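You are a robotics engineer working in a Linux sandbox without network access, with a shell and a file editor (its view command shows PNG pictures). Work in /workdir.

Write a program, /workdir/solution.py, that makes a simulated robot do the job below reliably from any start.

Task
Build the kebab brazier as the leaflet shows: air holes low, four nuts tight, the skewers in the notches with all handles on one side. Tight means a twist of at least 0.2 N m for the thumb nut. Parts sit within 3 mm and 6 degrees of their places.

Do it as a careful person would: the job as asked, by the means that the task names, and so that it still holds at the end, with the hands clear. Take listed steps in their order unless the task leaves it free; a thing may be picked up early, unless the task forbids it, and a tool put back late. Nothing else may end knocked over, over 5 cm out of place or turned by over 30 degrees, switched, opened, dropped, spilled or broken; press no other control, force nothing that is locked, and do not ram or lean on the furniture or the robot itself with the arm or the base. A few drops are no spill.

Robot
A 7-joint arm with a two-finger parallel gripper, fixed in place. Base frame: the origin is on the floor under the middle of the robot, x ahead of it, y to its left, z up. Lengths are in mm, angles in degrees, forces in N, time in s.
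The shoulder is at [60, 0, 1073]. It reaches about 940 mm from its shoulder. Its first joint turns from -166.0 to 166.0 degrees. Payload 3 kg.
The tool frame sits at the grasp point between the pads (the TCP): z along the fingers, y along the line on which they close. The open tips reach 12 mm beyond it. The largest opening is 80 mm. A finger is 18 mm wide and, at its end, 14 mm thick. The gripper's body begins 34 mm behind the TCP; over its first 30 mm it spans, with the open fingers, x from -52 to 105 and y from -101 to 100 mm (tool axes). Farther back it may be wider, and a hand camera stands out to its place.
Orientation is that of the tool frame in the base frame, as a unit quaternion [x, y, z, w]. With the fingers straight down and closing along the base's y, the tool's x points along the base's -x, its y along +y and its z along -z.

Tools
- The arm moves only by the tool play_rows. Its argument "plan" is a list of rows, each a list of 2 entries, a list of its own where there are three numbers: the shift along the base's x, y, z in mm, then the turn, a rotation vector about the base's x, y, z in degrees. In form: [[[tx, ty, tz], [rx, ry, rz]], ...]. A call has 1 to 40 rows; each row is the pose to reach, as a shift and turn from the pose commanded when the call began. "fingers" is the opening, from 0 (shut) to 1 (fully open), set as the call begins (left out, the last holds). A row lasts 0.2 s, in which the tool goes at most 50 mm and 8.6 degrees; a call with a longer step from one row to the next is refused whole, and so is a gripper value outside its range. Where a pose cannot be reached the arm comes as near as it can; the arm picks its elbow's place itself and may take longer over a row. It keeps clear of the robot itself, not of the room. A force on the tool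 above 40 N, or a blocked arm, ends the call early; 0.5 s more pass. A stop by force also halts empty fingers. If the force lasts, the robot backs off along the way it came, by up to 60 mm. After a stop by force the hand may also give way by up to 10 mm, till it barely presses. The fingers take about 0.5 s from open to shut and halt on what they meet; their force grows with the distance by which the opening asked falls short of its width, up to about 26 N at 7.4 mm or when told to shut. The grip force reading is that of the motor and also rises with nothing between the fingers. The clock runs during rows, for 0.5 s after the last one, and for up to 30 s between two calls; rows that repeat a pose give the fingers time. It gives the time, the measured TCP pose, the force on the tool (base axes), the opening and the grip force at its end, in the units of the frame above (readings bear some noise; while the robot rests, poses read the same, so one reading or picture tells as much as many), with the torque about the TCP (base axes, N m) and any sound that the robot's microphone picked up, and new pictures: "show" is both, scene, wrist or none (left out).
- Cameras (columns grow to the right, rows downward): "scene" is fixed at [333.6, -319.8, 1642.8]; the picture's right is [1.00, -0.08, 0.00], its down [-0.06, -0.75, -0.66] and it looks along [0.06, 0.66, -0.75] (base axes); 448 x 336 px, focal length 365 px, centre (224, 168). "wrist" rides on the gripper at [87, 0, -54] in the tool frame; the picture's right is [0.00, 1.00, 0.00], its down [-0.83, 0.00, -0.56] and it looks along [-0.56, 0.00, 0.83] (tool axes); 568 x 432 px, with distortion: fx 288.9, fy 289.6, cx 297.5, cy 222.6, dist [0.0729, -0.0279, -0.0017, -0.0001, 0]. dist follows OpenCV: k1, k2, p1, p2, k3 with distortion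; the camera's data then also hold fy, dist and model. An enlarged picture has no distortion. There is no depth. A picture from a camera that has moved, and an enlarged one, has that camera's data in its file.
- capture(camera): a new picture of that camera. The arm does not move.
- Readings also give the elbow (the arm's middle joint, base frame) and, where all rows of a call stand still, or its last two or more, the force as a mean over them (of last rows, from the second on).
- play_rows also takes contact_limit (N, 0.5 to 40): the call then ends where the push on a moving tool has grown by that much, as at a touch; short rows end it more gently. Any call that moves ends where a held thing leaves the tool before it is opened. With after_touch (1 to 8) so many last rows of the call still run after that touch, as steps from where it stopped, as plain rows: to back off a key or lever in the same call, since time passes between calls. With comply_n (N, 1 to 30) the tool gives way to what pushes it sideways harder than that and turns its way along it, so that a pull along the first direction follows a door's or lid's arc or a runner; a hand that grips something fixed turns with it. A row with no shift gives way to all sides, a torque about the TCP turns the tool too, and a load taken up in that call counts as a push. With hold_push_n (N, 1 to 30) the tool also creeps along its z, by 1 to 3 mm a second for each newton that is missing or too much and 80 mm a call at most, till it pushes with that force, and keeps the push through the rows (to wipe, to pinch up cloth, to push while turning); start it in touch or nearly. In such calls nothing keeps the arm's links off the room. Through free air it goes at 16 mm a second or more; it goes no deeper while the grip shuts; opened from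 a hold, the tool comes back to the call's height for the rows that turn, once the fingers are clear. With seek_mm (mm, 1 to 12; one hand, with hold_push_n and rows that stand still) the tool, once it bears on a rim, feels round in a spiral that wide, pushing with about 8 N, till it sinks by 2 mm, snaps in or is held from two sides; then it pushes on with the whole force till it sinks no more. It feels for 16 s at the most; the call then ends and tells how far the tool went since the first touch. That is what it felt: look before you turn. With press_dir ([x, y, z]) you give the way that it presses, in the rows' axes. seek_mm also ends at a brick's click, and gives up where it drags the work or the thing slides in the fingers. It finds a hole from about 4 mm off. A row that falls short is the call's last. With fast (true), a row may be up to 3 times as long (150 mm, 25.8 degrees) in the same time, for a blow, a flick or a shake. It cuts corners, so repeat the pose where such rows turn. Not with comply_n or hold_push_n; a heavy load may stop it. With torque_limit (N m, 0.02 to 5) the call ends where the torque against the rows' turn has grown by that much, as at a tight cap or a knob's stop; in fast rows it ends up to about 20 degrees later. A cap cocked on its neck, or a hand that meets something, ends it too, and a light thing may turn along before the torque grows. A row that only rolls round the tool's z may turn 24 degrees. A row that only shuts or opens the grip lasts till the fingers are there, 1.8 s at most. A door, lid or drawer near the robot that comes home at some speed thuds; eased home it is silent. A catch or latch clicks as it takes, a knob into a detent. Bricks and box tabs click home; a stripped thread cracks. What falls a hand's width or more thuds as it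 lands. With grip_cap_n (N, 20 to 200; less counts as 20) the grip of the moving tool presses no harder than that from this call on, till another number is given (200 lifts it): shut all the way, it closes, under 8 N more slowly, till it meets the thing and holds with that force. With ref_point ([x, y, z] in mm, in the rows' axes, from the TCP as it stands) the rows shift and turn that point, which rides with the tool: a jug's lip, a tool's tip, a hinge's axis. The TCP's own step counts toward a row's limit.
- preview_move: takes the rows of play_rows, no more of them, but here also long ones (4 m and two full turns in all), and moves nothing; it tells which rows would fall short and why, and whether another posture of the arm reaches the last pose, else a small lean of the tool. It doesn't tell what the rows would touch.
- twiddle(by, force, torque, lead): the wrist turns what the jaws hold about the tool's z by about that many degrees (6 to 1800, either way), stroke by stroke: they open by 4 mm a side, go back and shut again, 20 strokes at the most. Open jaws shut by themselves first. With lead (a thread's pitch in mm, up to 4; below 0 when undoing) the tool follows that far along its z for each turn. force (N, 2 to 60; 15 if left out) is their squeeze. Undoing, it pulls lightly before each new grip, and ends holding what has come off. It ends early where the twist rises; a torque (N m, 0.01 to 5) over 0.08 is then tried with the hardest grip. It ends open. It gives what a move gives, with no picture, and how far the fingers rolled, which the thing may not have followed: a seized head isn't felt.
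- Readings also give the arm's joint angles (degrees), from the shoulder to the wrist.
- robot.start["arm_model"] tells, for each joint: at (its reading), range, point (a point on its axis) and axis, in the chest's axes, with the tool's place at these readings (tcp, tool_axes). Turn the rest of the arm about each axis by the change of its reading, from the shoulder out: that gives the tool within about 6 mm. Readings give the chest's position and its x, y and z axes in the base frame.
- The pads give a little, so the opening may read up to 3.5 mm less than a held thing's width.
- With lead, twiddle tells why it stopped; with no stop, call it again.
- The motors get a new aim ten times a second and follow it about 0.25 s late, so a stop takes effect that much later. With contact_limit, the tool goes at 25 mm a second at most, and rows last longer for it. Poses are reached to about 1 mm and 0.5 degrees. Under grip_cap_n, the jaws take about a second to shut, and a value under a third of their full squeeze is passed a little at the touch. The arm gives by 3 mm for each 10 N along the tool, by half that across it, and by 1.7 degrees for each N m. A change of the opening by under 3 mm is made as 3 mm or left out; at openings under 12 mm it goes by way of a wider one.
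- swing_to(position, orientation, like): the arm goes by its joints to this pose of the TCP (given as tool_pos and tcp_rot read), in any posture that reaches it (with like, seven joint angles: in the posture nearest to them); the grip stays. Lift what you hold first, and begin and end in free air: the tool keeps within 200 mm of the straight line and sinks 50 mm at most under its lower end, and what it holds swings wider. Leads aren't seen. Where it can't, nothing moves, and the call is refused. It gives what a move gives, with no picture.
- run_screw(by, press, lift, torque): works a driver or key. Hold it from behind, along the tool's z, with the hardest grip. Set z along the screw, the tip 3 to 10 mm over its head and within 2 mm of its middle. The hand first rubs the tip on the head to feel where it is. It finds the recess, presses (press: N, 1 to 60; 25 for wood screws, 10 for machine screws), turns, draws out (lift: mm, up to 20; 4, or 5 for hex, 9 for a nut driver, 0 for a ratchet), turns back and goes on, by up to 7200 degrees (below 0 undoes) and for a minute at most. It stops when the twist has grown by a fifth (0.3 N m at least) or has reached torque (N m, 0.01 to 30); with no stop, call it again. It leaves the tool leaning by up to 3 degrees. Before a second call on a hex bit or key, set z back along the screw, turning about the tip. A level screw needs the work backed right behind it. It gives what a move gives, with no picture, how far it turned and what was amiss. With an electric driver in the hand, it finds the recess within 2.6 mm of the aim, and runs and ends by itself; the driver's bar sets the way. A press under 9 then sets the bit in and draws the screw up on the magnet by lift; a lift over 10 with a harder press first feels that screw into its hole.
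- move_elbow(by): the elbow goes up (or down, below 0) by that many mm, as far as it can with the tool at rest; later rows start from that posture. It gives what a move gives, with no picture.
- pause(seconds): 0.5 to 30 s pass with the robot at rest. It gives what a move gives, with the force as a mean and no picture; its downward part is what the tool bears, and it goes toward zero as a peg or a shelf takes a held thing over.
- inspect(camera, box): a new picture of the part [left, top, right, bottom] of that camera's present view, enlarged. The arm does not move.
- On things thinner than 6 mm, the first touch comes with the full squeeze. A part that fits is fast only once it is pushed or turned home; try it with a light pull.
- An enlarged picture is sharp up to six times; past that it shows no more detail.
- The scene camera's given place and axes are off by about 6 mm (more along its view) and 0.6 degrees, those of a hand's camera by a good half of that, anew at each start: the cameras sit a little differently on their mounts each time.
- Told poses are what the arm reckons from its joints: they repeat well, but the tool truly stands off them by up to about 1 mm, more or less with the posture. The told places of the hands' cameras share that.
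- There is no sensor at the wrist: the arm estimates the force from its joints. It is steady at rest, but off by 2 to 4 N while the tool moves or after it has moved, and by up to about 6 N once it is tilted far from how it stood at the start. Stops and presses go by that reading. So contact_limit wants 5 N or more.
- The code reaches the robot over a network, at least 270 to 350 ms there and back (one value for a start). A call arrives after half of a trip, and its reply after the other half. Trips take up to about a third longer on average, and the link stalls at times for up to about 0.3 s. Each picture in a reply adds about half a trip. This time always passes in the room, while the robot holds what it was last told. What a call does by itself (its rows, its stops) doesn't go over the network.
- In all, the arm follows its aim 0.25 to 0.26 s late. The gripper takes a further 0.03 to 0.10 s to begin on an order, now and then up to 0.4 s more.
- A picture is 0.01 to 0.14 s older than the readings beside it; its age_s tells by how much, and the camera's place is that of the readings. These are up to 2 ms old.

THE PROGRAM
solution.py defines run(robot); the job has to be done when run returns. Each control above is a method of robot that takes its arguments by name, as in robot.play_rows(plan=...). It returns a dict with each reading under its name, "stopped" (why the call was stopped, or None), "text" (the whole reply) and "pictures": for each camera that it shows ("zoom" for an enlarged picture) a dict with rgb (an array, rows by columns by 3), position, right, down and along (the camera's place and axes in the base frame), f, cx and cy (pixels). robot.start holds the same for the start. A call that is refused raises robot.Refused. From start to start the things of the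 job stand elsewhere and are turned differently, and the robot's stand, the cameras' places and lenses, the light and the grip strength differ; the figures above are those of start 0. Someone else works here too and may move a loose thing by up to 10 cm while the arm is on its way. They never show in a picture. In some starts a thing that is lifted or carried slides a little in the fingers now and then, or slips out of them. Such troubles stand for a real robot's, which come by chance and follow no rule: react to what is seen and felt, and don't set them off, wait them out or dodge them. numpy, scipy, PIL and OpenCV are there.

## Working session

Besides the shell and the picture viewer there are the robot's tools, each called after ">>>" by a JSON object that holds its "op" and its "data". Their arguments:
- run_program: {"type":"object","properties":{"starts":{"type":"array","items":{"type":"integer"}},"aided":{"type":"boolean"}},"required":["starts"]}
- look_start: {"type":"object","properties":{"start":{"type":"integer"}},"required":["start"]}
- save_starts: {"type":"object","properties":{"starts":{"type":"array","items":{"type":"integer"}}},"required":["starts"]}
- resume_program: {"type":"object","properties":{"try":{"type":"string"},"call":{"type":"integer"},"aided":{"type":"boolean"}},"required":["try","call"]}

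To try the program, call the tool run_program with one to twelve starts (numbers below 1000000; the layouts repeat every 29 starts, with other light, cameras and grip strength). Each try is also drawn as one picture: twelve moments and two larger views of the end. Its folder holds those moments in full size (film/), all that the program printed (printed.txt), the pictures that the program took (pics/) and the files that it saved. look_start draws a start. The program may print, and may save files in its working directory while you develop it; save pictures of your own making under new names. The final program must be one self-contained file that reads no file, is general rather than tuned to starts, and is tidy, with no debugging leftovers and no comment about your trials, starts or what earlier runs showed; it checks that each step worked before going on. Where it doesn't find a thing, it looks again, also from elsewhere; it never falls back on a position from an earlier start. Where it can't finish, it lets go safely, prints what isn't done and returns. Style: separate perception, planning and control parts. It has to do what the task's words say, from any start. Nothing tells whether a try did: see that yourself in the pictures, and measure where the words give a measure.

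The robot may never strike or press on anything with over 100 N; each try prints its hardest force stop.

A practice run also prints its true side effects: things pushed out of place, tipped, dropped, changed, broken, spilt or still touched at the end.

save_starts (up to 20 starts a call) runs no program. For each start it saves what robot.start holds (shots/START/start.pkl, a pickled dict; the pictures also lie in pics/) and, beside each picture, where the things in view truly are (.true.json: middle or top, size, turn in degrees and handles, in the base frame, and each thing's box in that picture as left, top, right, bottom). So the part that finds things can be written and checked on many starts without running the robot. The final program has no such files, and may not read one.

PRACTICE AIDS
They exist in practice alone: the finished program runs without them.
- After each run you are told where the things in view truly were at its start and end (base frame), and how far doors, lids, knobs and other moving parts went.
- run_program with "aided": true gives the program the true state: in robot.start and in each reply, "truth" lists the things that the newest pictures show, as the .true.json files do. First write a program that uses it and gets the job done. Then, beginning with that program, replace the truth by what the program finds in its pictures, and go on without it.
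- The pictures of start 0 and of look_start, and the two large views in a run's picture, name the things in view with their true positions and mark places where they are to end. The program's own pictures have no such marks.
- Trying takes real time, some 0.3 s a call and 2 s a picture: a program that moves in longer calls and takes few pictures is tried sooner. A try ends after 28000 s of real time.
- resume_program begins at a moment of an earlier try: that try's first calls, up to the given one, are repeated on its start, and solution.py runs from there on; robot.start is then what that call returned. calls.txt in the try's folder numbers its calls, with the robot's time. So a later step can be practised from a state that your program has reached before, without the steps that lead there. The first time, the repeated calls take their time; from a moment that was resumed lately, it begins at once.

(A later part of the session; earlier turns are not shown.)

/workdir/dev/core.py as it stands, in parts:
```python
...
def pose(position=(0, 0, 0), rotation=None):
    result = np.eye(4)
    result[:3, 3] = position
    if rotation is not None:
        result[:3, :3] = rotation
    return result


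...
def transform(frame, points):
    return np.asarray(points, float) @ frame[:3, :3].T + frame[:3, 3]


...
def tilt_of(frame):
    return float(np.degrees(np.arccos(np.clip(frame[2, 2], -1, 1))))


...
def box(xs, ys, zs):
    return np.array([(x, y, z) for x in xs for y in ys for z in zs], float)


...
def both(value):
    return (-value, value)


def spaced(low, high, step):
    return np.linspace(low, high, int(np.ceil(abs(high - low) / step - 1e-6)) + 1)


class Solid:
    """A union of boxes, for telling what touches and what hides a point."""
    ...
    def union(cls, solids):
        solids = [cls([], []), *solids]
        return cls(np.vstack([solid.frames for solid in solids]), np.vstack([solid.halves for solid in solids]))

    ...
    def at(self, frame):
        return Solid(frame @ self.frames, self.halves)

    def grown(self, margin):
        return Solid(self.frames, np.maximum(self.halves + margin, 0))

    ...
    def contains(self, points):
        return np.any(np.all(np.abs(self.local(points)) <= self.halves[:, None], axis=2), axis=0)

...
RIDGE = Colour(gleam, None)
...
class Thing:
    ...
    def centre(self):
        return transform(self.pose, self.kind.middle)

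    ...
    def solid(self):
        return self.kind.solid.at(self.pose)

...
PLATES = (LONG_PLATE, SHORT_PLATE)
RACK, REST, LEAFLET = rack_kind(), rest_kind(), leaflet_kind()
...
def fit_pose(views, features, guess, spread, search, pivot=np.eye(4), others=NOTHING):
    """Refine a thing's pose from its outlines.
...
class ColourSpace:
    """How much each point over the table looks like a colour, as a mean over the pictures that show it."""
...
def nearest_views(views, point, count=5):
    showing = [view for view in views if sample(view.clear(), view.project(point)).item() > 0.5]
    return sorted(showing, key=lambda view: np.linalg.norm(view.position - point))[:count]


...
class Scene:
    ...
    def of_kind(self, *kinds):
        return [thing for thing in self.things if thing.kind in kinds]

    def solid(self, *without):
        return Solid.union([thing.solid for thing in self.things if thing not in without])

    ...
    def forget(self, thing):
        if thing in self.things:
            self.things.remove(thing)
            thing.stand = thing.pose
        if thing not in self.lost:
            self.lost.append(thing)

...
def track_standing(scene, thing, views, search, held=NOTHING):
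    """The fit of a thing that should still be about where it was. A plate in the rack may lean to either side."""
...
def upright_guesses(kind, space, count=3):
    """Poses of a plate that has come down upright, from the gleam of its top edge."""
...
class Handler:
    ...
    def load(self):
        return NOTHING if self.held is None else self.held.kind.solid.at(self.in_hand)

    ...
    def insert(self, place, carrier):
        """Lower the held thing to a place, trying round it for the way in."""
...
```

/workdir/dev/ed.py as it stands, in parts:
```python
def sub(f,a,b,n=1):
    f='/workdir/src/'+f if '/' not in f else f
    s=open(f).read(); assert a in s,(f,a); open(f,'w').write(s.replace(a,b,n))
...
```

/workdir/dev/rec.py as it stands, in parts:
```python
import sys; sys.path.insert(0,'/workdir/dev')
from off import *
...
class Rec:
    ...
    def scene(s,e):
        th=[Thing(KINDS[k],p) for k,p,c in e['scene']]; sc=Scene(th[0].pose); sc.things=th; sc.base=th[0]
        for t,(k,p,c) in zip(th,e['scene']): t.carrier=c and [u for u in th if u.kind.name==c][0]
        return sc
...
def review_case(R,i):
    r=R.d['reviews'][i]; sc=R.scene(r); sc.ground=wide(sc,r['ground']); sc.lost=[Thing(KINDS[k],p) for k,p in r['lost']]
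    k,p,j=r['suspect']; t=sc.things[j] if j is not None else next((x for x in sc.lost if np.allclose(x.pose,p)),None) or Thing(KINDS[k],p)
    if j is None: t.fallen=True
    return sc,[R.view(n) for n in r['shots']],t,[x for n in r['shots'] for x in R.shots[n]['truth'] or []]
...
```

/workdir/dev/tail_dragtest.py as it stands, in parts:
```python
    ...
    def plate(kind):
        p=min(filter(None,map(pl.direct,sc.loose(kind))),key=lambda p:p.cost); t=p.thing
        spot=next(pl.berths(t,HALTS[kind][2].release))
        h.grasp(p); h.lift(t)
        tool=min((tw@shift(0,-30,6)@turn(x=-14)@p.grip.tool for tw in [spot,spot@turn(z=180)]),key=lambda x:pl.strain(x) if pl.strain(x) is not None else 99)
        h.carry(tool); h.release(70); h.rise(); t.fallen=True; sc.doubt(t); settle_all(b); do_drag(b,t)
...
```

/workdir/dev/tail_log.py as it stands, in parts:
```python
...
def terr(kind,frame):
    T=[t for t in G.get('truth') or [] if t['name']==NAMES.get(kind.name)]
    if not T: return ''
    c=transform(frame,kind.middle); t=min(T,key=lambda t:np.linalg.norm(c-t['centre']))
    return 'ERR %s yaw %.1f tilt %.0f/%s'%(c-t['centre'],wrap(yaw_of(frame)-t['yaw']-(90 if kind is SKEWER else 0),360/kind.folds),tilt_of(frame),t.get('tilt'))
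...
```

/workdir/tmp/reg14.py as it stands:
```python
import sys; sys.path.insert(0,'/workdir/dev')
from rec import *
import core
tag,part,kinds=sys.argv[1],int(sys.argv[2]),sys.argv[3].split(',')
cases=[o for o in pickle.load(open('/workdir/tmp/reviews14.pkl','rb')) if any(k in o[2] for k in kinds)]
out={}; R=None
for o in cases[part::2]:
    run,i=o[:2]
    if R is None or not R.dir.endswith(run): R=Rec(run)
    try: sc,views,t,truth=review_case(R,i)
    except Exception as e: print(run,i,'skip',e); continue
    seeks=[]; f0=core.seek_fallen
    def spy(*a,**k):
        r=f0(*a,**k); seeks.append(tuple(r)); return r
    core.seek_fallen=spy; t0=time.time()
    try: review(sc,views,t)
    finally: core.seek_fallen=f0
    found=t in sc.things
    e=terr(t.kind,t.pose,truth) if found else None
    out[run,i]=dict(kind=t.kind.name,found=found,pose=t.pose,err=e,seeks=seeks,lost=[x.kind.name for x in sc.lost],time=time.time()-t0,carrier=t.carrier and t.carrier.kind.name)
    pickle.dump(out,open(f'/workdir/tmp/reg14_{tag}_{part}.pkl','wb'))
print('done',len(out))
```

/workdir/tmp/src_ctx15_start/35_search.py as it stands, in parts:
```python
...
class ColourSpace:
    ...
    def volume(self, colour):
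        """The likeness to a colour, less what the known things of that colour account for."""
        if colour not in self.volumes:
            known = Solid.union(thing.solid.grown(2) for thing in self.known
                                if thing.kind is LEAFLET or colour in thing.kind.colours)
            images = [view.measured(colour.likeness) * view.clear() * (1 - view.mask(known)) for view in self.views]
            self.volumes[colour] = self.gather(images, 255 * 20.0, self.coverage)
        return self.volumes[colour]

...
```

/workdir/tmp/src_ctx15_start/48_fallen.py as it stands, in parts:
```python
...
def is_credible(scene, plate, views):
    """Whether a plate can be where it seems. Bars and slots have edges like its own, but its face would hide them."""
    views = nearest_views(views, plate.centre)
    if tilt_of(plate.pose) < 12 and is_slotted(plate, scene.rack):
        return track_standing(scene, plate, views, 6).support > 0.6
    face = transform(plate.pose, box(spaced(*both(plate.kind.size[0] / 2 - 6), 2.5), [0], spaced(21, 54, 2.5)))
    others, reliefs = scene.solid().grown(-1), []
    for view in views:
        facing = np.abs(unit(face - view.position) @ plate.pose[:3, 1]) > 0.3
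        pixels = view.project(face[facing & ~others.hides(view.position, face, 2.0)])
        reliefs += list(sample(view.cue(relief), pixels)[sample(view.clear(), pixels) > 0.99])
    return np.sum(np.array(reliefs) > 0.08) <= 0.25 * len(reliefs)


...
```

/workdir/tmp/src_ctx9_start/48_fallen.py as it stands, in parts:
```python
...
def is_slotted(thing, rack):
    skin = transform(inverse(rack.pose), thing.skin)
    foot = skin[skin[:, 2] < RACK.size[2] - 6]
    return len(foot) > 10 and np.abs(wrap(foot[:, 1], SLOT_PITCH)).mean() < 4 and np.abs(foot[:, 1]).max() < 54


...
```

```bash
cd /workdir && cat > tmp/up15b.py <<'E'
import pickle,numpy as np
D=sum((pickle.load(open(f'/workdir/tmp/up15_{p}.pkl','rb')) for p in (0,1)),[])
print(len(D))
rows=[]
for d in D:
    c,n=d['fit']
    if c/max(n,1)<0.5 or c<60 or d['tilt']>35: continue
    ok=np.linalg.norm(d['err'][:3])<7 and abs(d['err'][3])<5
    if d['slot'] and d['tilt']<12: continue
    rows.append((ok,d['case'][0][:3]+'_'+d['case'][0][9:],d['case'][1],d['kind'][:4],'%d/%d'%(c,n),'%.2f'%(c/n),'t%.0f'%d['tilt'],'face %.2f/%d'%(d['face'],d['nface']),'gl %.2f'%d['gleam'],' '.join('%.2f'%(a/max(b,1)) for a,b in d['sup']),d['cred'],d['err'].round().astype(int).tolist()))
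seen=set()
for r in sorted(rows,key=lambda r:(r[0],r[1],r[2])):
    k=(r[0],r[1],r[2],tuple(np.round(np.array(r[-1])/8)))
    if k not in seen: seen.add(k); print(*r)
E
python3 tmp/up15b.py | cut -c1-130
```

```text
670
False 040_71 3 shor 180/207 0.87 t11 face 0.45/1050 gl 0.47 0.73 0.75 0.86 0.00 False [-5, -5, -5, 0]
False 040_71 3 shor 181/207 0.87 t11 face 0.45/1050 gl 0.47 0.73 0.75 0.87 0.00 False [-4, -5, -5, 0]
False 040_71 5 shor 134/176 0.76 t12 face 0.57/980 gl 0.51 0.87 0.66 0.77 0.00 False [-5, -4, -8, 0]
False 040_71 5 shor 136/176 0.77 t12 face 0.58/964 gl 0.51 0.87 0.67 0.77 0.00 False [-4, -4, -8, 0]
False 040_71 5 shor 130/176 0.74 t12 face 0.57/966 gl 0.52 0.88 0.66 0.75 0.00 False [-4, -5, -8, 0]
False 040_71 6 shor 136/177 0.77 t12 face 0.56/980 gl 0.52 0.89 0.70 0.78 0.00 False [-3, -6, -7, 0]
False 040_71 7 shor 150/178 0.84 t12 face 0.60/980 gl 0.52 0.86 0.71 0.86 0.00 False [-2, -7, -7, -1]
False 040_71 7 shor 150/176 0.85 t12 face 0.60/980 gl 0.51 0.88 0.70 0.86 0.00 False [-4, -4, -7, -1]
False 040_71 8 shor 158/281 0.56 t4 face 0.55/1253 gl 0.29 0.22 0.47 0.57 0.60 False [-85, -132, 19, -3]
False 040_71 10 shor 131/175 0.75 t13 face 0.60/980 gl 0.52 0.88 0.64 0.76 0.00 False [-4, -5, -7, 0]
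False 040_71 11 shor 140/178 0.79 t12 face 0.57/980 gl 0.52 0.88 0.62 0.78 0.00 False [-3, -6, -7, 0]
False 040_71 12 shor 155/178 0.87 t12 face 0.56/980 gl 0.51 0.88 0.71 0.87 0.00 False [-4, -5, -7, 0]
False 040_71 14 shor 148/178 0.83 t12 face 0.57/980 gl 0.52 0.86 0.68 0.83 0.00 False [-2, -7, -7, 0]
False 040_71 15 shor 153/178 0.86 t12 face 0.58/980 gl 0.51 0.88 0.71 0.86 0.00 False [-5, -5, -7, 0]
False 040_71 15 shor 152/178 0.85 t12 face 0.57/980 gl 0.52 0.88 0.72 0.85 0.00 False [-4, -6, -7, 0]
False 040_71 16 shor 149/176 0.85 t12 face 0.59/980 gl 0.52 0.88 0.62 0.85 0.00 False [-3, -5, -7, -1]
False 040_71 17 shor 131/176 0.74 t12 face 0.57/978 gl 0.52 0.88 0.71 0.74 0.00 False [-3, -5, -7, 0]
False 040_71 18 shor 129/178 0.72 t12 face 0.57/980 gl 0.52 0.87 0.70 0.73 0.00 False [-3, -6, -7, 0]
False 040_71 19 shor 152/177 0.86 t12 face 0.55/980 gl 0.52 0.87 0.70 0.87 0.00 False [-2, -5, -7, 0]
False 040_71 20 shor 130/177 0.73 t11 face 0.55/967 gl 0.52 0.88 0.62 0.73 0.00 False [-3, -6, -7, 0]
False 040_71 20 shor 135/177 0.76 t11 face 0.56/968 gl 0.51 0.88 0.63 0.76 0.00 False [-4, -4, -7, 0]
False 040_71 21 shor 155/286 0.54 t5 face 0.57/1299 gl 0.26 0.17 0.49 0.57 0.55 False [-82, -136, 18, -4]
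False 040_71 23 long 337/670 0.50 t13 face 0.66/1735 gl 0.25 0.20 0.44 0.53 0.34 False [5, -44, -48, -89]
False 040_71 24 long 362/673 0.54 t12 face 0.66/2067 gl 0.42 0.27 0.44 0.60 0.37 False [40, -78, -48, -89]
False 040_71 25 long 361/706 0.51 t4 face 0.48/1279 gl 0.25 0.14 0.46 0.58 0.49 False [21, -70, -43, -90]
False 040_71 28 long 393/637 0.62 t2 face 0.51/2490 gl 0.60 0.48 0.61 0.72 0.48 False [12, -37, -61, 89]
False 043_101 0 shor 151/210 0.72 t15 face 0.67/1050 gl 0.72 0.42 0.56 0.70 0.80 False [58, 15, 1, 0]
False 043_101 0 shor 159/211 0.75 t15 face 0.64/1050 gl 0.63 0.32 0.55 0.71 0.91 False [42, -24, 1, 0]
False 043_104 3 shor 201/345 0.58 t13 face 0.47/525 gl 0.26 0.15 0.45 0.63 0.51 False [1, 75, 69, 0]
False 043_104 3 shor 175/339 0.52 t14 face 0.81/1050 gl 0.77 0.51 0.58 0.47 0.61 False [12, 53, 59, 0]
False 043_104 4 shor 179/334 0.54 t4 face 0.74/1050 gl 0.62 0.37 0.47 0.60 0.51 False [48, 61, 55, 0]
False 043_104 4 shor 163/261 0.62 t2 face 0.54/525 gl 0.27 0.16 0.46 0.67 0.70 False [-12, 54, 26, 0]
False 043_104 5 shor 216/367 0.59 t17 face 0.68/1575 gl 0.49 0.31 0.55 0.63 0.55 False [33, 63, 63, 0]
False 043_104 6 shor 210/360 0.58 t12 face 0.69/1566 gl 0.48 0.32 0.53 0.64 0.26 False [22, 77, 62, 0]
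False 043_104 6 shor 166/262 0.63 t1 face 0.53/525 gl 0.26 0.21 0.54 0.67 0.88 False [14, 28, 26, 0]
False 043_104 7 shor 194/325 0.60 t12 face 0.33/525 gl 0.29 0.18 0.44 0.64 0.38 False [-15, 67, 55, 0]
False 043_104 8 shor 162/266 0.61 t0 face 0.54/525 gl 0.25 0.21 0.45 0.63 0.80 False [38, 5, 27, 0]
False 043_104 9 shor 198/349 0.57 t2 face 0.76/1050 gl 0.43 0.38 0.46 0.60 0.56 False [18, 88, 63, 0]
False 043_104 9 shor 192/331 0.58 t6 face 0.71/525 gl 0.28 0.16 0.51 0.60 0.42 False [-6, 80, 57, 0]
False 043_117 0 long 148/293 0.51 t5 face 0.83/809 gl 0.73 0.37 0.42 0.47 0.45 False [-51, 124, 25, 7]
False 043_117 0 long 146/202 0.72 t20 face 0.87/1162 gl 0.35 0.33 0.56 0.80 0.57 False [-55, 117, 14, 10]
False 043_117 0 long 142/212 0.67 t10 face 0.70/147 gl 0.64 0.40 0.40 0.60 0.61 False [-70, 151, 19, 9]
False 043_117 1 long 191/380 0.50 t3 face 0.72/1167 gl 0.53 0.21 0.41 0.46 0.58 False [25, 174, 9, -3]
False 043_117 1 long 282/547 0.52 t16 face 0.88/1245 gl 0.60 0.25 0.36 0.55 0.70 False [13, 139, 23, -2]
False 043_117 3 long 212/297 0.71 t14 face 0.79/922 gl 0.44 0.19 0.48 0.72 0.69 False [-255, -197, 10, 69]
False 043_117 5 long 235/427 0.55 t8 face 0.43/647 gl 0.49 0.49 0.60 0.57 0.48 False [-2, 55, 0, 22]
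False 043_118 1 shor 113/193 0.59 t2 face 0.77/467 gl 0.90 0.42 0.52 0.60 0.34 False [118, -89, 17, 0]
False 043_118 2 shor 105/161 0.65 t9 face 0.60/65 gl 0.68 0.48 0.48 0.67 0.64 False [-103, 170, 23, 19]
False 043_118 2 shor 155/264 0.59 t7 face 0.77/525 gl 0.72 0.50 0.59 0.57 0.63 False [-89, 166, 23, 18]
False 043_118 3 shor 160/224 0.71 t4 face 0.84/525 gl 0.74 0.38 0.50 0.79 0.71 False [-108, 157, 33, 18]
False 043_118 4 shor 108/156 0.69 t9 face 0.12/8 gl 0.68 0.49 0.50 0.60 0.64 True [-115, 181, 23, 18]
False 043_118 5 shor 95/149 0.64 t9 face 0.00/0 gl 0.67 0.50 0.50 0.62 0.64 True [-121, 187, 23, 18]
False 043_118 6 shor 125/190 0.66 t8 face 0.71/511 gl 0.68 0.54 0.61 0.60 0.81 False [-126, 200, 23, 17]
False 043_118 6 shor 95/144 0.66 t10 face 0.85/436 gl 0.91 0.49 0.49 0.70 0.56 False [-144, 194, 26, 19]
False 043_118 7 shor 109/186 0.59 t9 face 0.53/49 gl 0.68 0.49 0.48 0.60 0.62 False [-100, 167, 23, 19]
False 043_118 7 shor 138/209 0.66 t9 face 0.72/525 gl 0.69 0.53 0.57 0.59 0.61 False [-113, 187, 23, 18]
False 043_119 4 long 205/350 0.59 t10 face 0.63/986 gl 0.80 0.40 0.44 0.63 0.51 False [-107, 156, 24, 45]
False 043_119 5 long 237/325 0.73 t10 face 0.76/895 gl 0.98 0.49 0.52 0.78 0.55 False [-128, 185, 23, 45]
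False 043_119 5 long 172/273 0.63 t11 face 0.76/831 gl 0.99 0.48 0.53 0.74 0.50 False [-135, 194, 23, 45]
False 043_119 6 long 231/321 0.72 t11 face 0.76/853 gl 1.00 0.54 0.53 0.79 0.58 False [-131, 188, 24, 45]
False 043_119 6 long 230/342 0.67 t10 face 0.74/922 gl 0.95 0.49 0.53 0.74 0.56 False [-124, 179, 24, 46]
False 043_119 6 long 167/311 0.54 t13 face 0.71/992 gl 0.82 0.28 0.40 0.53 0.52 False [-122, 177, 21, 45]
False 043_119 7 long 223/369 0.60 t10 face 0.68/1028 gl 0.86 0.44 0.47 0.63 0.53 False [-114, 167, 24, 45]
False 043_119 7 long 224/349 0.64 t10 face 0.72/977 gl 0.91 0.48 0.48 0.67 0.55 False [-119, 173, 24, 45]
False 043_119 8 long 227/349 0.65 t10 face 0.73/953 gl 0.93 0.47 0.51 0.71 0.56 False [-121, 175, 24, 45]
False 043_119 8 long 243/337 0.72 t10 face 0.76/900 gl 0.97 0.49 0.54 0.79 0.60 False [-126, 182, 24, 46]
False 043_119 9 long 226/353 0.64 t11 face 0.72/977 gl 0.91 0.46 0.51 0.70 0.55 False [-119, 173, 24, 45]
False 043_119 9 long 225/325 0.69 t11 face 0.77/881 gl 0.99 0.54 0.56 0.77 0.60 False [-129, 186, 24, 45]
False 043_119 10 long 236/318 0.74 t11 face 0.76/871 gl 0.99 0.54 0.54 0.79 0.62 False [-129, 187, 24, 45]
False 043_119 10 long 140/245 0.57 t15 face 0.66/962 gl 0.87 0.31 0.39 0.56 0.59 False [-129, 186, 14, 46]
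False 044_124 1 long 205/354 0.58 t14 face 0.37/692 gl 0.75 0.68 0.85 0.83 0.56 False [-23, 19, 3, 2]
False 044_124 1 long 250/319 0.78 t15 face 0.00/0 gl 0.93 0.78 0.98 0.94 0.70 True [-10, 10, 0, 0]
False 044_124 4 long 205/375 0.55 t12 face 0.51/2394 gl 0.36 0.46 0.54 0.49 0.52 False [63, -98, 2, 0]
False 044_124 6 long 237/282 0.84 t19 face 0.64/3374 gl 0.07 0.86 0.59 0.84 0.00 False [-16, -8, 2, 0]
False 044_124 7 long 183/299 0.61 t3 face 0.36/1058 gl 0.34 0.44 0.53 0.63 0.53 False [46, -75, 1, 0]
False 044_124 7 long 188/324 0.58 t4 face 0.36/1124 gl 0.32 0.39 0.48 0.62 0.45 False [36, -66, 2, 0]
False 044_124 8 long 239/283 0.84 t16 face 0.61/2785 gl 0.05 0.88 0.50 0.83 1.00 False [-13, -9, 1, 0]
False 044_124 9 long 177/299 0.59 t3 face 0.36/1043 gl 0.35 0.45 0.53 0.64 0.52 False [47, -75, 1, 0]
False 044_124 9 long 182/298 0.61 t3 face 0.36/1023 gl 0.35 0.43 0.54 0.66 0.44 False [47, -76, 1, 0]
False 044_124 11 long 187/350 0.53 t12 face 0.55/2217 gl 0.36 0.39 0.51 0.52 0.63 False [20, -64, 5, -1]
False 044_124 13 long 176/298 0.59 t3 face 0.35/1011 gl 0.35 0.46 0.53 0.63 0.32 False [58, -83, 1, 0]
False 044_124 15 long 183/298 0.61 t3 face 0.35/1064 gl 0.34 0.45 0.51 0.65 0.50 False [47, -75, 1, 0]
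False 044_124 16 long 242/284 0.85 t2 face 0.49/3028 gl 0.03 0.87 0.51 0.85 0.00 False [-5, -6, 0, 0]
False 044_124 17 long 189/302 0.63 t3 face 0.37/1082 gl 0.34 0.47 0.52 0.66 0.43 False [47, -75, 2, 0]
False 044_124 17 long 195/346 0.56 t12 face 0.54/2113 gl 0.36 0.42 0.46 0.45 0.83 False [7, -53, 6, -1]
False 044_126 0 long 326/498 0.65 t7 face 0.47/1601 gl 0.61 0.58 0.76 0.79 0.63 False [-3, 9, -6, 1]
False 044_126 2 shor 213/295 0.72 t3 face 0.72/1050 gl 0.55 0.48 0.46 0.76 0.50 False [65, -18, 16, 0]
False 044_127 2 long 196/347 0.56 t3 face 0.66/1245 gl 0.44 0.33 0.39 0.58 0.92 False [6, 34, -3, 0]
False 044_127 2 long 233/426 0.55 t17 face 0.68/3735 gl 0.49 0.33 0.39 0.47 0.82 False [8, 19, 2, 0]
False 044_127 3 long 203/368 0.55 t2 face 0.61/1245 gl 0.36 0.33 0.41 0.58 0.88 False [16, 28, -2, 0]
False 044_127 3 long 231/433 0.53 t17 face 0.66/3735 gl 0.45 0.33 0.38 0.43 0.80 False [8, 19, 2, 0]
False 044_127 4 long 231/427 0.54 t16 face 0.67/3735 gl 0.48 0.33 0.36 0.46 0.75 False [9, 19, 2, 0]
False 044_127 5 long 202/346 0.58 t3 face 0.67/1245 gl 0.41 0.32 0.41 0.65 0.97 False [-2, 37, -2, 0]
False 044_127 5 long 251/403 0.62 t1 face 0.70/1245 gl 0.38 0.32 0.40 0.63 0.88 False [1, 35, -1, 0]
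False 044_127 6 long 192/334 0.57 t3 face 0.70/1245 gl 0.41 0.34 0.40 0.55 0.97 False [-1, 37, -2, 0]
False 044_127 6 long 189/338 0.56 t3 face 0.70/1245 gl 0.41 0.33 0.41 0.58 0.98 False [6, 33, -2, 0]
False 044_127 7 long 226/432 0.52 t17 face 0.68/3735 gl 0.49 0.33 0.41 0.45 0.71 False [9, 19, 2, 0]
False 044_127 7 long 243/379 0.64 t2 face 0.66/1245 gl 0.41 0.33 0.42 0.62 1.00 False [0, 36, -2, 0]
False 045_125 1 shor 140/214 0.65 t10 face 0.64/1031 gl 0.59 0.67 0.55 0.65 0.00 False [15, -18, -4, 0]
False 046_127 0 long 206/370 0.56 t2 face 0.62/1245 gl 0.39 0.34 0.43 0.58 0.95 False [15, 29, -2, 0]
False 046_127 0 long 204/397 0.51 t8 face 0.72/1155 gl 0.30 0.26 0.37 0.46 0.65 False [0, 37, -5, 1]
False 046_127 0 long 240/442 0.54 t17 face 0.67/3735 gl 0.48 0.32 0.36 0.46 0.76 False [8, 19, 3, 0]
False 048_131 4 long 154/257 0.60 t14 face 0.64/886 gl 0.52 0.28 0.44 0.73 0.31 False [109, 161, 64, -84]
False 049_132 1 shor 180/213 0.85 t7 face 0.69/525 gl 0.89 0.93 0.96 0.89 0.62 False [-5, -6, 0, 0]
False 049_157 1 shor 160/221 0.72 t0 face 0.74/1050 gl 0.50 0.30 0.58 0.75 0.62 False [76, -41, 14, 0]
False 051_182 0 shor 157/253 0.62 t10 face 0.86/476 gl 0.52 0.32 0.48 0.66 0.63 False [-81, -138, -4, -1]
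False 052_206 0 long 194/361 0.54 t17 face 0.75/1265 gl 0.49 0.26 0.49 0.51 0.94 False [-49, -38, 3, 0]
False 052_206 1 shor 139/250 0.56 t5 face 0.56/1050 gl 0.85 0.37 0.39 0.66 0.75 False [71, -75, 6, 0]
False 052_206 2 shor 208/263 0.79 t10 face 0.48/1050 gl 0.88 0.86 0.92 0.82 0.47 False [-1, -9, -1, 0]
False 052_207 1 long 362/624 0.58 t8 face 0.59/2374 gl 0.33 0.27 0.36 0.64 0.48 False [-44, 65, -56, 90]
False 052_207 2 long 209/373 0.56 t9 face 0.83/1663 gl 0.53 0.24 0.44 0.45 0.89 False [-57, 33, -75, 89]
False 052_207 8 long 389/660 0.59 t3 face 0.63/2418 gl 0.39 0.31 0.43 0.65 0.45 False [-58, 58, -59, 90]
False 052_207 9 long 181/311 0.58 t14 face 0.75/1245 gl 0.61 0.33 0.44 0.53 0.97 False [-66, 54, -77, -89]
False 053_232 0 shor 212/309 0.69 t2 face 0.78/1050 gl 1.00 0.50 0.53 0.76 0.46 False [46, 48, 47, -31]
False 053_232 1 shor 225/308 0.73 t10 face 0.77/1050 gl 0.51 0.35 0.63 0.80 0.56 False [0, 78, -2, -89]
False 053_232 2 shor 109/191 0.57 t14 face 0.76/1046 gl 0.62 0.31 0.44 0.62 0.38 False [-46, 68, -1, 2]
False 053_233 3 long 163/248 0.66 t10 face 0.83/2025 gl 0.18 0.34 0.43 0.67 0.00 False [-68, 68, -17, 1]
False 053_233 7 long 318/598 0.53 t9 face 0.31/2365 gl 0.24 0.27 0.45 0.59 0.54 False [282, -124, 10, -81]
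False 053_234 0 shor 123/182 0.68 t4 face 0.79/314 gl 0.90 0.42 0.51 0.77 0.72 False [119, -93, 19, -1]
False 053_234 0 shor 113/174 0.65 t13 face 0.00/0 gl 0.91 0.36 0.48 0.72 0.42 True [121, -84, 18, 0]
False 053_234 0 shor 119/202 0.59 t13 face 0.00/3 gl 0.90 0.39 0.49 0.63 0.45 True [137, -98, 18, 0]
False 053_234 7 long 409/528 0.77 t9 face 0.93/1245 gl 0.86 0.88 0.94 0.81 0.58 False [5, 6, 1, 0]
False 053_234 9 long 364/508 0.72 t10 face 0.75/1520 gl 0.83 0.81 0.89 0.73 0.70 False [-14, 4, 1, 0]
False 053_234 13 long 255/322 0.79 t4 face 0.02/1018 gl 0.37 0.84 0.55 0.77 0.00 True [-5, 14, -10, 0]
False 053_234 14 shor 208/326 0.64 t12 face 0.80/770 gl 0.72 0.27 0.44 0.68 0.56 False [-9, 77, 45, 90]
False 053_234 14 shor 199/343 0.58 t14 face 0.53/525 gl 0.37 0.11 0.39 0.64 0.60 False [54, -34, 42, 1]
False 053_234 16 shor 195/327 0.60 t12 face 0.61/711 gl 0.61 0.58 0.74 0.66 0.53 False [-14, 20, 17, -59]
False 053_234 16 shor 184/328 0.56 t11 face 0.53/659 gl 0.68 0.54 0.67 0.60 0.42 False [18, -8, 18, -61]
False 053_234 16 shor 167/307 0.54 t4 face 0.79/1044 gl 0.58 0.28 0.44 0.63 0.48 False [44, -7, 2, -59]
False 053_234 17 shor 150/183 0.82 t15 face 0.95/525 gl 0.48 0.88 0.72 0.82 0.00 False [-3, 10, -3, 0]
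False 053_236 1 shor 171/283 0.60 t1 face 0.53/49 gl 0.88 0.33 0.45 0.65 0.28 False [6, 118, 51, 60]
False 053_236 1 shor 143/226 0.63 t1 face 0.35/26 gl 1.00 0.36 0.44 0.69 0.39 False [105, -76, 17, 0]
False 053_236 1 shor 167/281 0.59 t13 face 0.76/786 gl 0.79 0.39 0.49 0.59 0.60 False [0, 116, 47, 60]
False 053_236 5 shor 105/199 0.53 t13 face 0.77/1560 gl 0.77 0.32 0.46 0.49 0.50 False [47, 199, 31, 59]
False 053_236 5 shor 188/265 0.71 t2 face 0.76/1050 gl 0.65 0.48 0.57 0.77 0.51 False [64, 169, 49, 60]
False 053_236 6 shor 219/303 0.72 t1 face 0.73/1050 gl 0.75 0.38 0.64 0.75 0.54 False [14, 54, 3, 90]
False 053_236 7 shor 195/310 0.63 t5 face 0.69/1050 gl 0.65 0.36 0.51 0.76 0.55 False [20, 58, 26, -2]
False 053_237 1 long 290/526 0.55 t5 face 0.62/2486 gl 0.77 0.30 0.26 0.64 0.35 False [-76, -31, 37, 3]
False 053_237 1 long 447/660 0.68 t17 face 0.58/2489 gl 0.41 0.21 0.57 0.76 0.48 False [-74, -45, 49, 3]
False 053_237 10 long 260/483 0.54 t12 face 0.57/1346 gl 0.38 0.19 0.40 0.57 0.48 False [-91, 26, 28, -89]
False 053_237 10 long 207/414 0.50 t11 face 0.61/1245 gl 0.40 0.20 0.41 0.57 0.56 False [-109, 53, 28, -89]
False 053_237 13 long 274/530 0.52 t1 face 0.49/2490 gl 0.54 0.27 0.36 0.61 0.62 False [20, -32, -69, -90]
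False 053_238 6 long 308/491 0.63 t5 face 0.69/1603 gl 0.39 0.28 0.44 0.66 0.72 False [-24, 83, -12, -3]
False 053_238 6 long 304/570 0.53 t6 face 0.61/1288 gl 0.69 0.26 0.32 0.58 0.35 False [-43, -69, 46, 1]
False 053_238 8 long 440/674 0.65 t17 face 0.52/2487 gl 0.80 0.68 0.95 0.73 0.46 False [-1, 13, 0, 0]
False 053_238 11 long 266/479 0.56 t13 face 0.62/2490 gl 0.39 0.23 0.47 0.50 0.55 False [-48, -64, 34, 1]
False 053_238 12 long 443/673 0.66 t17 face 0.52/2482 gl 0.80 0.69 0.94 0.72 0.49 False [0, 13, 1, 0]
False 053_238 13 long 429/673 0.64 t17 face 0.53/2487 gl 0.79 0.67 0.92 0.72 0.44 False [-1, 14, 0, 0]
False 053_238 13 long 369/656 0.56 t6 face 0.56/1406 gl 0.69 0.28 0.50 0.63 0.39 False [-19, 76, -3, -3]
False 053_238 13 long 361/629 0.57 t10 face 0.67/2404 gl 0.67 0.27 0.38 0.61 0.56 False [-44, -70, 44, 1]
False 053_239 1 shor 145/200 0.72 t11 face 0.75/1050 gl 0.77 0.30 0.75 0.79 0.67 False [7, -8, -4, -1]
False 053_239 2 shor 157/182 0.86 t9 face 0.63/965 gl 0.76 0.20 0.74 0.92 0.71 False [5, 1, -5, 0]
False 053_239 6 shor 170/235 0.72 t6 face 0.72/1050 gl 0.86 0.29 0.82 0.78 0.77 False [-1, -12, -2, 0]
False 053_239 7 long 104/163 0.64 t3 face 0.00/0 gl 0.63 0.28 0.68 0.67 0.76 True [1, 4, -9, -1]
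False 053_239 7 long 103/153 0.67 t7 face 0.39/497 gl 0.92 0.42 0.89 0.68 0.62 False [16, -17, -8, -2]
False 053_239 8 shor 222/291 0.76 t10 face 0.65/1050 gl 0.96 0.50 0.92 0.81 0.75 False [-4, -7, 2, 0]
False 053_239 8 shor 118/204 0.58 t7 face 0.73/255 gl 0.69 0.36 0.45 0.57 0.45 False [-30, 126, -1, 31]
False 053_239 8 shor 144/203 0.71 t9 face 0.55/112 gl 0.99 0.51 0.54 0.72 0.47 False [-39, 131, 5, 32]
False 053_239 9 shor 185/264 0.70 t2 face 0.10/525 gl 0.79 0.37 0.97 0.81 0.27 True [-5, -49, 0, 41]
False 053_239 9 shor 155/228 0.68 t10 face 0.63/882 gl 0.70 0.14 0.97 0.56 0.64 False [42, -90, -2, 41]
False 053_239 10 shor 176/238 0.74 t11 face 0.54/1050 gl 0.87 0.40 0.82 0.80 0.73 False [-5, -7, -2, 1]
False 054_214 1 long 257/358 0.72 t9 face 0.79/684 gl 0.15 0.19 0.64 0.77 0.60 False [-64, 94, -13, 12]
True 040_88 1 long 521/644 0.81 t0 face 0.15/2143 gl 0.85 0.89 0.95 0.88 0.61 True [-1, 0, 0, 0]
True 043_104 1 shor 195/236 0.83 t13 face 0.51/1050 gl 0.87 0.94 0.96 0.86 0.71 False [-5, -4, 0, 0]
True 043_119 2 long 469/609 0.77 t2 face 0.25/1880 gl 0.92 0.69 0.96 0.84 0.76 True [0, 0, 0, 0]
True 043_119 3 long 435/560 0.78 t3 face 0.10/1244 gl 0.53 0.68 0.68 0.80 0.58 True [0, 1, -4, 0]
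True 044_124 0 long 410/553 0.74 t12 face 0.01/1245 gl 0.29 0.89 0.50 0.75 0.76 True [0, 2, -1, 0]
True 044_124 2 long 388/513 0.76 t12 face 0.05/1245 gl 0.53 0.78 0.66 0.75 0.81 True [0, 1, -3, 0]
True 044_126 1 long 479/665 0.72 t3 face 0.34/2481 gl 0.80 0.56 0.96 0.74 0.84 False [0, 0, 1, 0]
True 044_129 8 long 217/273 0.79 t13 face 0.32/4233 gl 0.25 0.85 0.75 0.80 0.00 False [-1, -2, -5, 0]
True 044_129 11 long 241/292 0.83 t12 face 0.31/4200 gl 0.27 0.82 0.67 0.83 0.00 False [-1, -2, -5, 0]
True 051_182 0 shor 177/197 0.90 t13 face 0.61/711 gl 0.71 0.91 0.97 0.90 0.00 False [-4, -3, -4, 0]
True 052_206 0 long 290/321 0.90 t13 face 0.27/3792 gl 0.41 0.73 0.90 0.90 0.00 False [-1, -1, -5, 0]
True 052_206 1 shor 202/261 0.77 t8 face 0.50/1050 gl 0.84 0.86 0.95 0.77 0.74 False [-5, -4, -1, 0]
True 052_206 2 shor 215/265 0.81 t10 face 0.47/1050 gl 0.87 0.89 0.97 0.83 0.47 False [-4, -5, -1, 0]
True 053_234 1 long 445/589 0.76 t1 face 0.25/2231 gl 0.83 0.45 0.93 0.78 0.79 True [-1, 1, 1, 0]
True 053_234 9 long 380/514 0.74 t10 face 0.70/1436 gl 0.82 0.82 0.93 0.78 0.71 False [-5, -4, 1, 0]
True 053_234 9 long 359/512 0.70 t10 face 0.69/1409 gl 0.81 0.80 0.91 0.74 0.69 False [-3, -6, 1, 0]
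True 053_234 13 long 272/301 0.90 t12 face 0.30/2490 gl 0.47 0.86 0.70 0.92 0.00 False [-2, -2, -4, 0]
True 053_237 0 long 487/629 0.77 t3 face 0.19/1335 gl 0.85 0.61 0.96 0.81 0.83 True [1, 1, 0, 0]
True 053_238 0 long 373/530 0.70 t2 face 0.32/968 gl 0.77 0.74 0.94 0.87 0.60 False [0, 0, -2, 0]
True 053_238 3 long 404/500 0.81 t2 face 0.25/968 gl 0.77 0.62 0.93 0.86 0.69 False [0, 0, -1, 0]
True 053_238 9 long 428/506 0.85 t3 face 0.13/1447 gl 0.49 0.69 0.59 0.90 0.82 True [0, 1, -5, 0]
True 053_238 10 long 414/513 0.81 t3 face 0.11/1366 gl 0.52 0.69 0.82 0.83 0.76 True [-1, 1, -4, 0]
True 053_239 1 shor 173/196 0.88 t3 face 0.52/534 gl 0.76 0.42 0.75 0.90 0.94 False [0, 0, -4, 0]
True 053_239 2 shor 234/285 0.82 t0 face 0.58/1001 gl 1.00 0.24 0.99 0.87 0.71 False [0, 0, 1, 0]
True 053_239 3 long 518/671 0.77 t2 face 0.50/1245 gl 0.95 0.28 0.98 0.78 0.79 False [0, 0, 1, 0]
True 053_239 4 long 404/528 0.77 t3 face 0.46/2889 gl 0.53 0.39 0.57 0.81 0.85 False [-1, 0, -6, 0]
True 053_239 4 long 472/670 0.70 t2 face 0.51/3327 gl 0.83 0.38 0.98 0.79 0.86 False [0, 0, 0, 0]
True 053_239 5 long 502/626 0.80 t4 face 0.40/2317 gl 0.27 0.36 0.54 0.79 0.86 False [1, 1, -2, 0]
True 053_239 5 long 468/528 0.89 t3 face 0.42/2775 gl 0.56 0.36 0.41 0.80 0.85 False [-1, 0, -6, 0]
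True 053_239 6 shor 162/205 0.79 t5 face 0.70/1040 gl 0.92 0.35 0.83 0.81 0.81 False [-1, -5, -4, -1]
True 053_239 6 shor 222/281 0.79 t3 face 0.72/1019 gl 1.00 0.51 0.99 0.85 0.73 False [-2, -1, 0, 0]
True 053_239 10 shor 176/198 0.89 t3 face 0.58/1020 gl 0.80 0.40 0.78 0.92 0.73 False [1, 0, -5, 0]
True 054_214 1 long 464/619 0.75 t8 face 0.10/1245 gl 0.85 0.83 0.96 0.85 0.74 True [0, -1, 0, 0]
```

```bash
cd /workdir && python3 - <<'E'
import sys; sys.path.insert(0,'dev')
from ed import *
sub('48_fallen.py','''    views = nearest_views(views, plate.centre)
    if tilt_of(plate.pose) < 12 and is_slotted(plate, scene.rack):
        return track_standing(scene, plate, views, 6).support > 0.6
    face = transform(plate.pose, box(spaced(*both(plate.kind.size[0] / 2 - 6), 2.5), [0], spaced(21, 54, 2.5)))
    others, reliefs = scene.solid().grown(-1), []
''','''    views, others, reliefs = nearest_views(views, plate.centre), scene.solid().grown(-1), []
    if tilt_of(plate.pose) < 12 and is_slotted(plate, scene.rack):
        return track_standing(scene, plate, views, 6).support > 0.6
    top = fit_pose(views, plate.kind.features[1:], plate.pose, (1, 1, 1, 0.5, 0.3, 0.3), 1.5, others=others)
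    if tilt_of(plate.pose) < 25 and top.support > 0.85:
        return True
    face = transform(plate.pose, box(spaced(*both(plate.kind.size[0] / 2 - 6), 2.5), [0], spaced(21, 54, 2.5)))
''')
sub('48_fallen.py','''"""Whether a plate can be where it seems. Bars and slots have edges like its own, but its face would hide them."""''','''"""Whether a plate's thin top edge or its plain face shows. Its outline alone also fits bars and slots."""''')
E
python3 dev/build.py dev/tail_log.py; (python3 tmp/r2.py 053_start233:3 053_start238:0,1,2,3 044_start124:0,1 > tmp/a.txt &) ; python3 tmp/r2.py 053_start239:1,2,4,6,8,10 053_start234:7; sleep 5; cat tmp/a.txt
```

```text
built 2962 lines
053_start239 1 short plate 6s lost [] | short plate None t0 [ 0.1 -0.3  1.1 -0.3]
053_start239 2 short plate 5s lost [] | short plate None t0 [ 0.1 -0.3  1.1 -0.2]
053_start239 4 long plate 25s lost [] | long plate None t2 [-0.2  0.4 -0.5  0. ] | short plate rack t167 [101.3 -51.7   3.8  -2. ]
053_start239 6 long plate 19s lost [] | short plate None t3 [-1.6 -0.7  0.2 -0.2] | long plate None t2 [-0.7 -0.1 -0.4  0. ]
053_start239 8 short plate 4s lost [] | short plate None t10 [-4.  -9.6  1.7 -0.3]
053_start239 10 short plate 22s lost [] | short plate None t9 [-4.4 -0.8  1.5 -0.1] | long plate None t2 [-0.4  0.5 -1.3 -0. ]
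053_start234 7 long plate 8s lost [] | rack None t0 1.7459926674565123 | short plate rack t0 [ 0.3 -0.3  0.1 -0.4] | long plate rack t6 [-13.2  12.4  -0.   -0.3]
053_start233 3 long plate 26s lost ['long plate']
053_start238 0 long plate 14s lost [] | long plate None t2 [-0.6  0.6 -1.8  0.2]
053_start238 1 long plate 18s lost [] | long plate None t93 [-239.8 -134.9  -54.2   -1. ]
053_start238 2 long plate 11s lost [] | long plate None t34 [-94.6  39.4 -24.6  -0.8]
053_start238 3 long plate 9s lost [] | long plate None t2 [ 0.3  0.1 -1.6  0.1]
```

```bash
cd /workdir && sleep 20; cat tmp/a.txt | tail -2; python3 - <<'E'
import sys; sys.path.insert(0,'dev')
from ed import *
sub('35_search.py','''            known = Solid.union(thing.solid.grown(2) for thing in self.known
                                if thing.kind is LEAFLET or colour in thing.kind.colours)
''','''            known = Solid.union(thing.top if colour is RIDGE and thing.kind in PLATES else thing.solid.grown(2)
                                for thing in self.known if thing.kind is LEAFLET or colour in thing.kind.colours)
'''.replace('thing.top if','thing.kind.patches[1].solid.at(thing.pose) if'))
E
python3 dev/build.py dev/tail_log.py; (python3 tmp/r2.py 053_start233:3,4,6 053_start238:0 > tmp/a.txt &) ; python3 tmp/r2.py 044_start124:0,1 054_start214:1 053_start239:1; sleep 25; cat tmp/a.txt
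```

```text
053_start238 3 long plate 9s lost [] | long plate None t2 [ 0.3  0.1 -1.6  0.1]
044_start124 0 long plate 40s lost ['short plate', 'short plate'] | long plate None t12 [-2.8  1.4 -1.4  0. ]
built 2962 lines
044_start124 0 long plate 39s lost ['short plate', 'short plate'] | long plate None t12 [-1.1 -0.2 -1.2  0.1]
044_start124 1 long plate 7s lost [] | long plate None t15 [-15.1  14.8   0.2   0.1]
054_start214 1 long plate 15s lost [] | long plate None t8 [ 0.  -0.8  0.4  0. ]
053_start239 1 short plate 6s lost [] | short plate None t0 [ 0.1 -0.3  1.1 -0.3]
053_start233 3 long plate 28s lost ['long plate']
053_start233 4 long plate 13s lost [] | skewer rest None t0 2.2150117605855546 | long plate None t5 [ 375.3 -266.1  -18.    79.5]
053_start233 6 long plate 12s lost ['long plate']
053_start238 0 long plate 14s lost [] | long plate None t2 [-0.6  0.5 -1.8  0.2]
044_start124 1 long plate 9s lost [] | long plate None t15 [-10.   10.1   0.3   0.1]
```

```bash
cd /workdir && cat > tmp/e32.py <<'E'
import sys; sys.path.insert(0,'/workdir/dev')
from rec import *
import core
np.set_printoptions(suppress=True,precision=1)
run,i=sys.argv[1].split(':'); R=Rec(run.replace('_','_start')); sc,views,t,truth=review_case(R,int(i)); kind=t.kind; sc.forget(t)
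print([(x['name'],x['centre'],x.get('tilt'),x['yaw']) for x in truth[:len(truth)//4] if 'plate' in x['name']])
print([(x.kind.name,x.centre.round(),round(tilt_of(x.pose))) for x in sc.of_kind(*PLATES)])
space=ColourSpace(views,np.r_[t.centre[:2],sc.table],330,140,known=sc.things,quorum=2.5)
others=sc.solid().grown(-1); middle=kind.patches[0].solid.frames[:,:3,3].mean(0); swing=float(np.clip(1200/kind.size.max(),6,25)); out=[]
for h in upright_guesses(kind,space):
    f=fit_pose(nearest_views(views,transform(h,middle)),kind.marks,h,(7,7,7,15,swing,swing),5,pose(middle),others)
    skin=transform(f.pose,kind.skin); sunk=((skin[:,2]<sc.table-6)|others.grown(-2).contains(skin)).mean()
    print(terr(kind,h,truth).round().tolist(),round(tilt_of(h)),'->',f[1:],round(sunk,2),terr(kind,f.pose,truth).round().tolist(),round(tilt_of(f.pose)))
E
python3 tmp/e32.py 053_233:3
```

```text
[('long plate', [518.0, 378.0, 788.0], 0, -45.0), ('short plate', [315.0, 708.0, 775.0], 7, -37.0), ('long plate', [441.0, 618.0, 789.0], 15, -37.0), ('short plate', [418.0, 631.0, 775.0], 7, -37.0)]
[('short plate', array([318., 710., 775.]), 0), ('short plate', array([421., 634., 775.]), 0), ('long plate', array([519., 378., 788.]), 0)]
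[-40.0, 21.0, -3.0, -0.0] 4 -> (285, 404) 0.0 [-37.0, 23.0, -8.0, 0.0] 5
[-36.0, 26.0, -3.0, -0.0] 13 -> (217, 337) 0.0 [-38.0, 26.0, -9.0, 0.0] 10
[-44.0, 16.0, -3.0, -0.0] 13 -> (310, 644) 0.0 [-42.0, 16.0, -1.0, -0.0] 12
[-32.0, 15.0, -3.0, -0.0] 4 -> (288, 420) 0.0 [-30.0, 18.0, -8.0, 0.0] 5
[-29.0, 20.0, -2.0, -0.0] 13 -> (240, 372) 0.0 [-27.0, 17.0, -7.0, 0.0] 9
[-36.0, 10.0, -2.0, -0.0] 13 -> (320, 651) 0.0 [-36.0, 11.0, -1.0, -0.0] 12
[-48.0, 27.0, -4.0, -0.0] 4 -> (278, 372) 0.0 [-46.0, 30.0, -9.0, 0.0] 5
[-44.0, 32.0, -3.0, -0.0] 13 -> (217, 329) 0.01 [-44.0, 32.0, -9.0, 0.0] 11
[-52.0, 22.0, -3.0, -0.0] 13 -> (316, 630) 0.0 [-50.0, 22.0, -1.0, -0.0] 12
[-19.0, 4.0, -3.0, 1.0] 0 -> (316, 477) 0.0 [-17.0, 9.0, -8.0, 0.0] 5
[-23.0, -1.0, -2.0, 1.0] 12 -> (332, 669) 0.0 [-24.0, 0.0, 1.0, 0.0] 14
[-16.0, 10.0, -2.0, 1.0] 12 -> (236, 423) 0.01 [-16.0, 12.0, -3.0, 1.0] 12
[-27.0, 10.0, -3.0, 1.0] 0 -> (319, 459) 0.0 [-24.0, 13.0, -8.0, 0.0] 5
[-31.0, 5.0, -2.0, 1.0] 12 -> (347, 666) 0.0 [-29.0, 5.0, 1.0, 0.0] 13
[-24.0, 15.0, -2.0, 1.0] 12 -> (204, 407) 0.01 [-24.0, 17.0, -3.0, 1.0] 11
[-11.0, -1.0, -3.0, 1.0] 0 -> (328, 482) 0.0 [-12.0, 5.0, -8.0, 0.0] 5
[-15.0, -6.0, -2.0, 1.0] 12 -> (333, 646) 0.0 [-17.0, -5.0, 1.0, 0.0] 14
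[-8.0, 4.0, -2.0, 1.0] 12 -> (270, 423) 0.0 [-8.0, 3.0, -8.0, 0.0] 8
[-45.0, 26.0, -11.0, -0.0] 4 -> (273, 378) 0.0 [-44.0, 28.0, -9.0, 0.0] 5
[-41.0, 31.0, -11.0, -0.0] 13 -> (225, 347) 0.08 [-39.0, 30.0, -7.0, 1.0] 14
[-49.0, 21.0, -11.0, -0.0] 13 -> (316, 620) 0.0 [-46.0, 20.0, -7.0, 0.0] 11
[-37.0, 20.0, -11.0, -0.0] 4 -> (287, 404) 0.0 [-37.0, 23.0, -8.0, 0.0] 5
[-34.0, 25.0, -10.0, -0.0] 13 -> (227, 363) 0.08 [-32.0, 25.0, -8.0, 1.0] 13
[-41.0, 15.0, -10.0, -0.0] 13 -> (319, 629) 0.0 [-37.0, 13.0, -7.0, 0.0] 10
[-53.0, 32.0, -12.0, -0.0] 4 -> (265, 354) 0.0 [-52.0, 34.0, -9.0, 0.0] 5
[-49.0, 37.0, -11.0, -0.0] 13 -> (222, 317) 0.0 [-50.0, 35.0, -10.0, 0.0] 9
[-57.0, 27.0, -11.0, -0.0] 13 -> (320, 611) 0.0 [-54.0, 26.0, -7.0, 0.0] 11
```

```bash
cd /workdir && cp tmp/src_ctx15_start/35_search.py src/35_search.py && python3 dev/build.py dev/tail_log.py && python3 - <<'E'
import pickle
L=pickle.load(open('/workdir/tmp/reviews14.pkl','rb'))
if not any(o[0]=='054_start214' for o in L): L.append(('054_start214',1,'long plate',0,0.0)); pickle.dump(L,open('/workdir/tmp/reviews14.pkl','wb'))
E
for p in 0 1; do (nohup python3 tmp/reg14.py v3 $p plate > tmp/reg14_v3_$p.log 2>&1 &); done; bash dev/sdig.sh 053 235 | cut -c1-160 | tail -30
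```

```text
built 2962 lines

== 053_start235 Not done: no long plate can be taken.
 294 DROP long plate 2.8 | FOUND long plate [-320 99 23] None 91/90; SETBACK #167 no long plate can be taken [([-320., 99., 23])];
```

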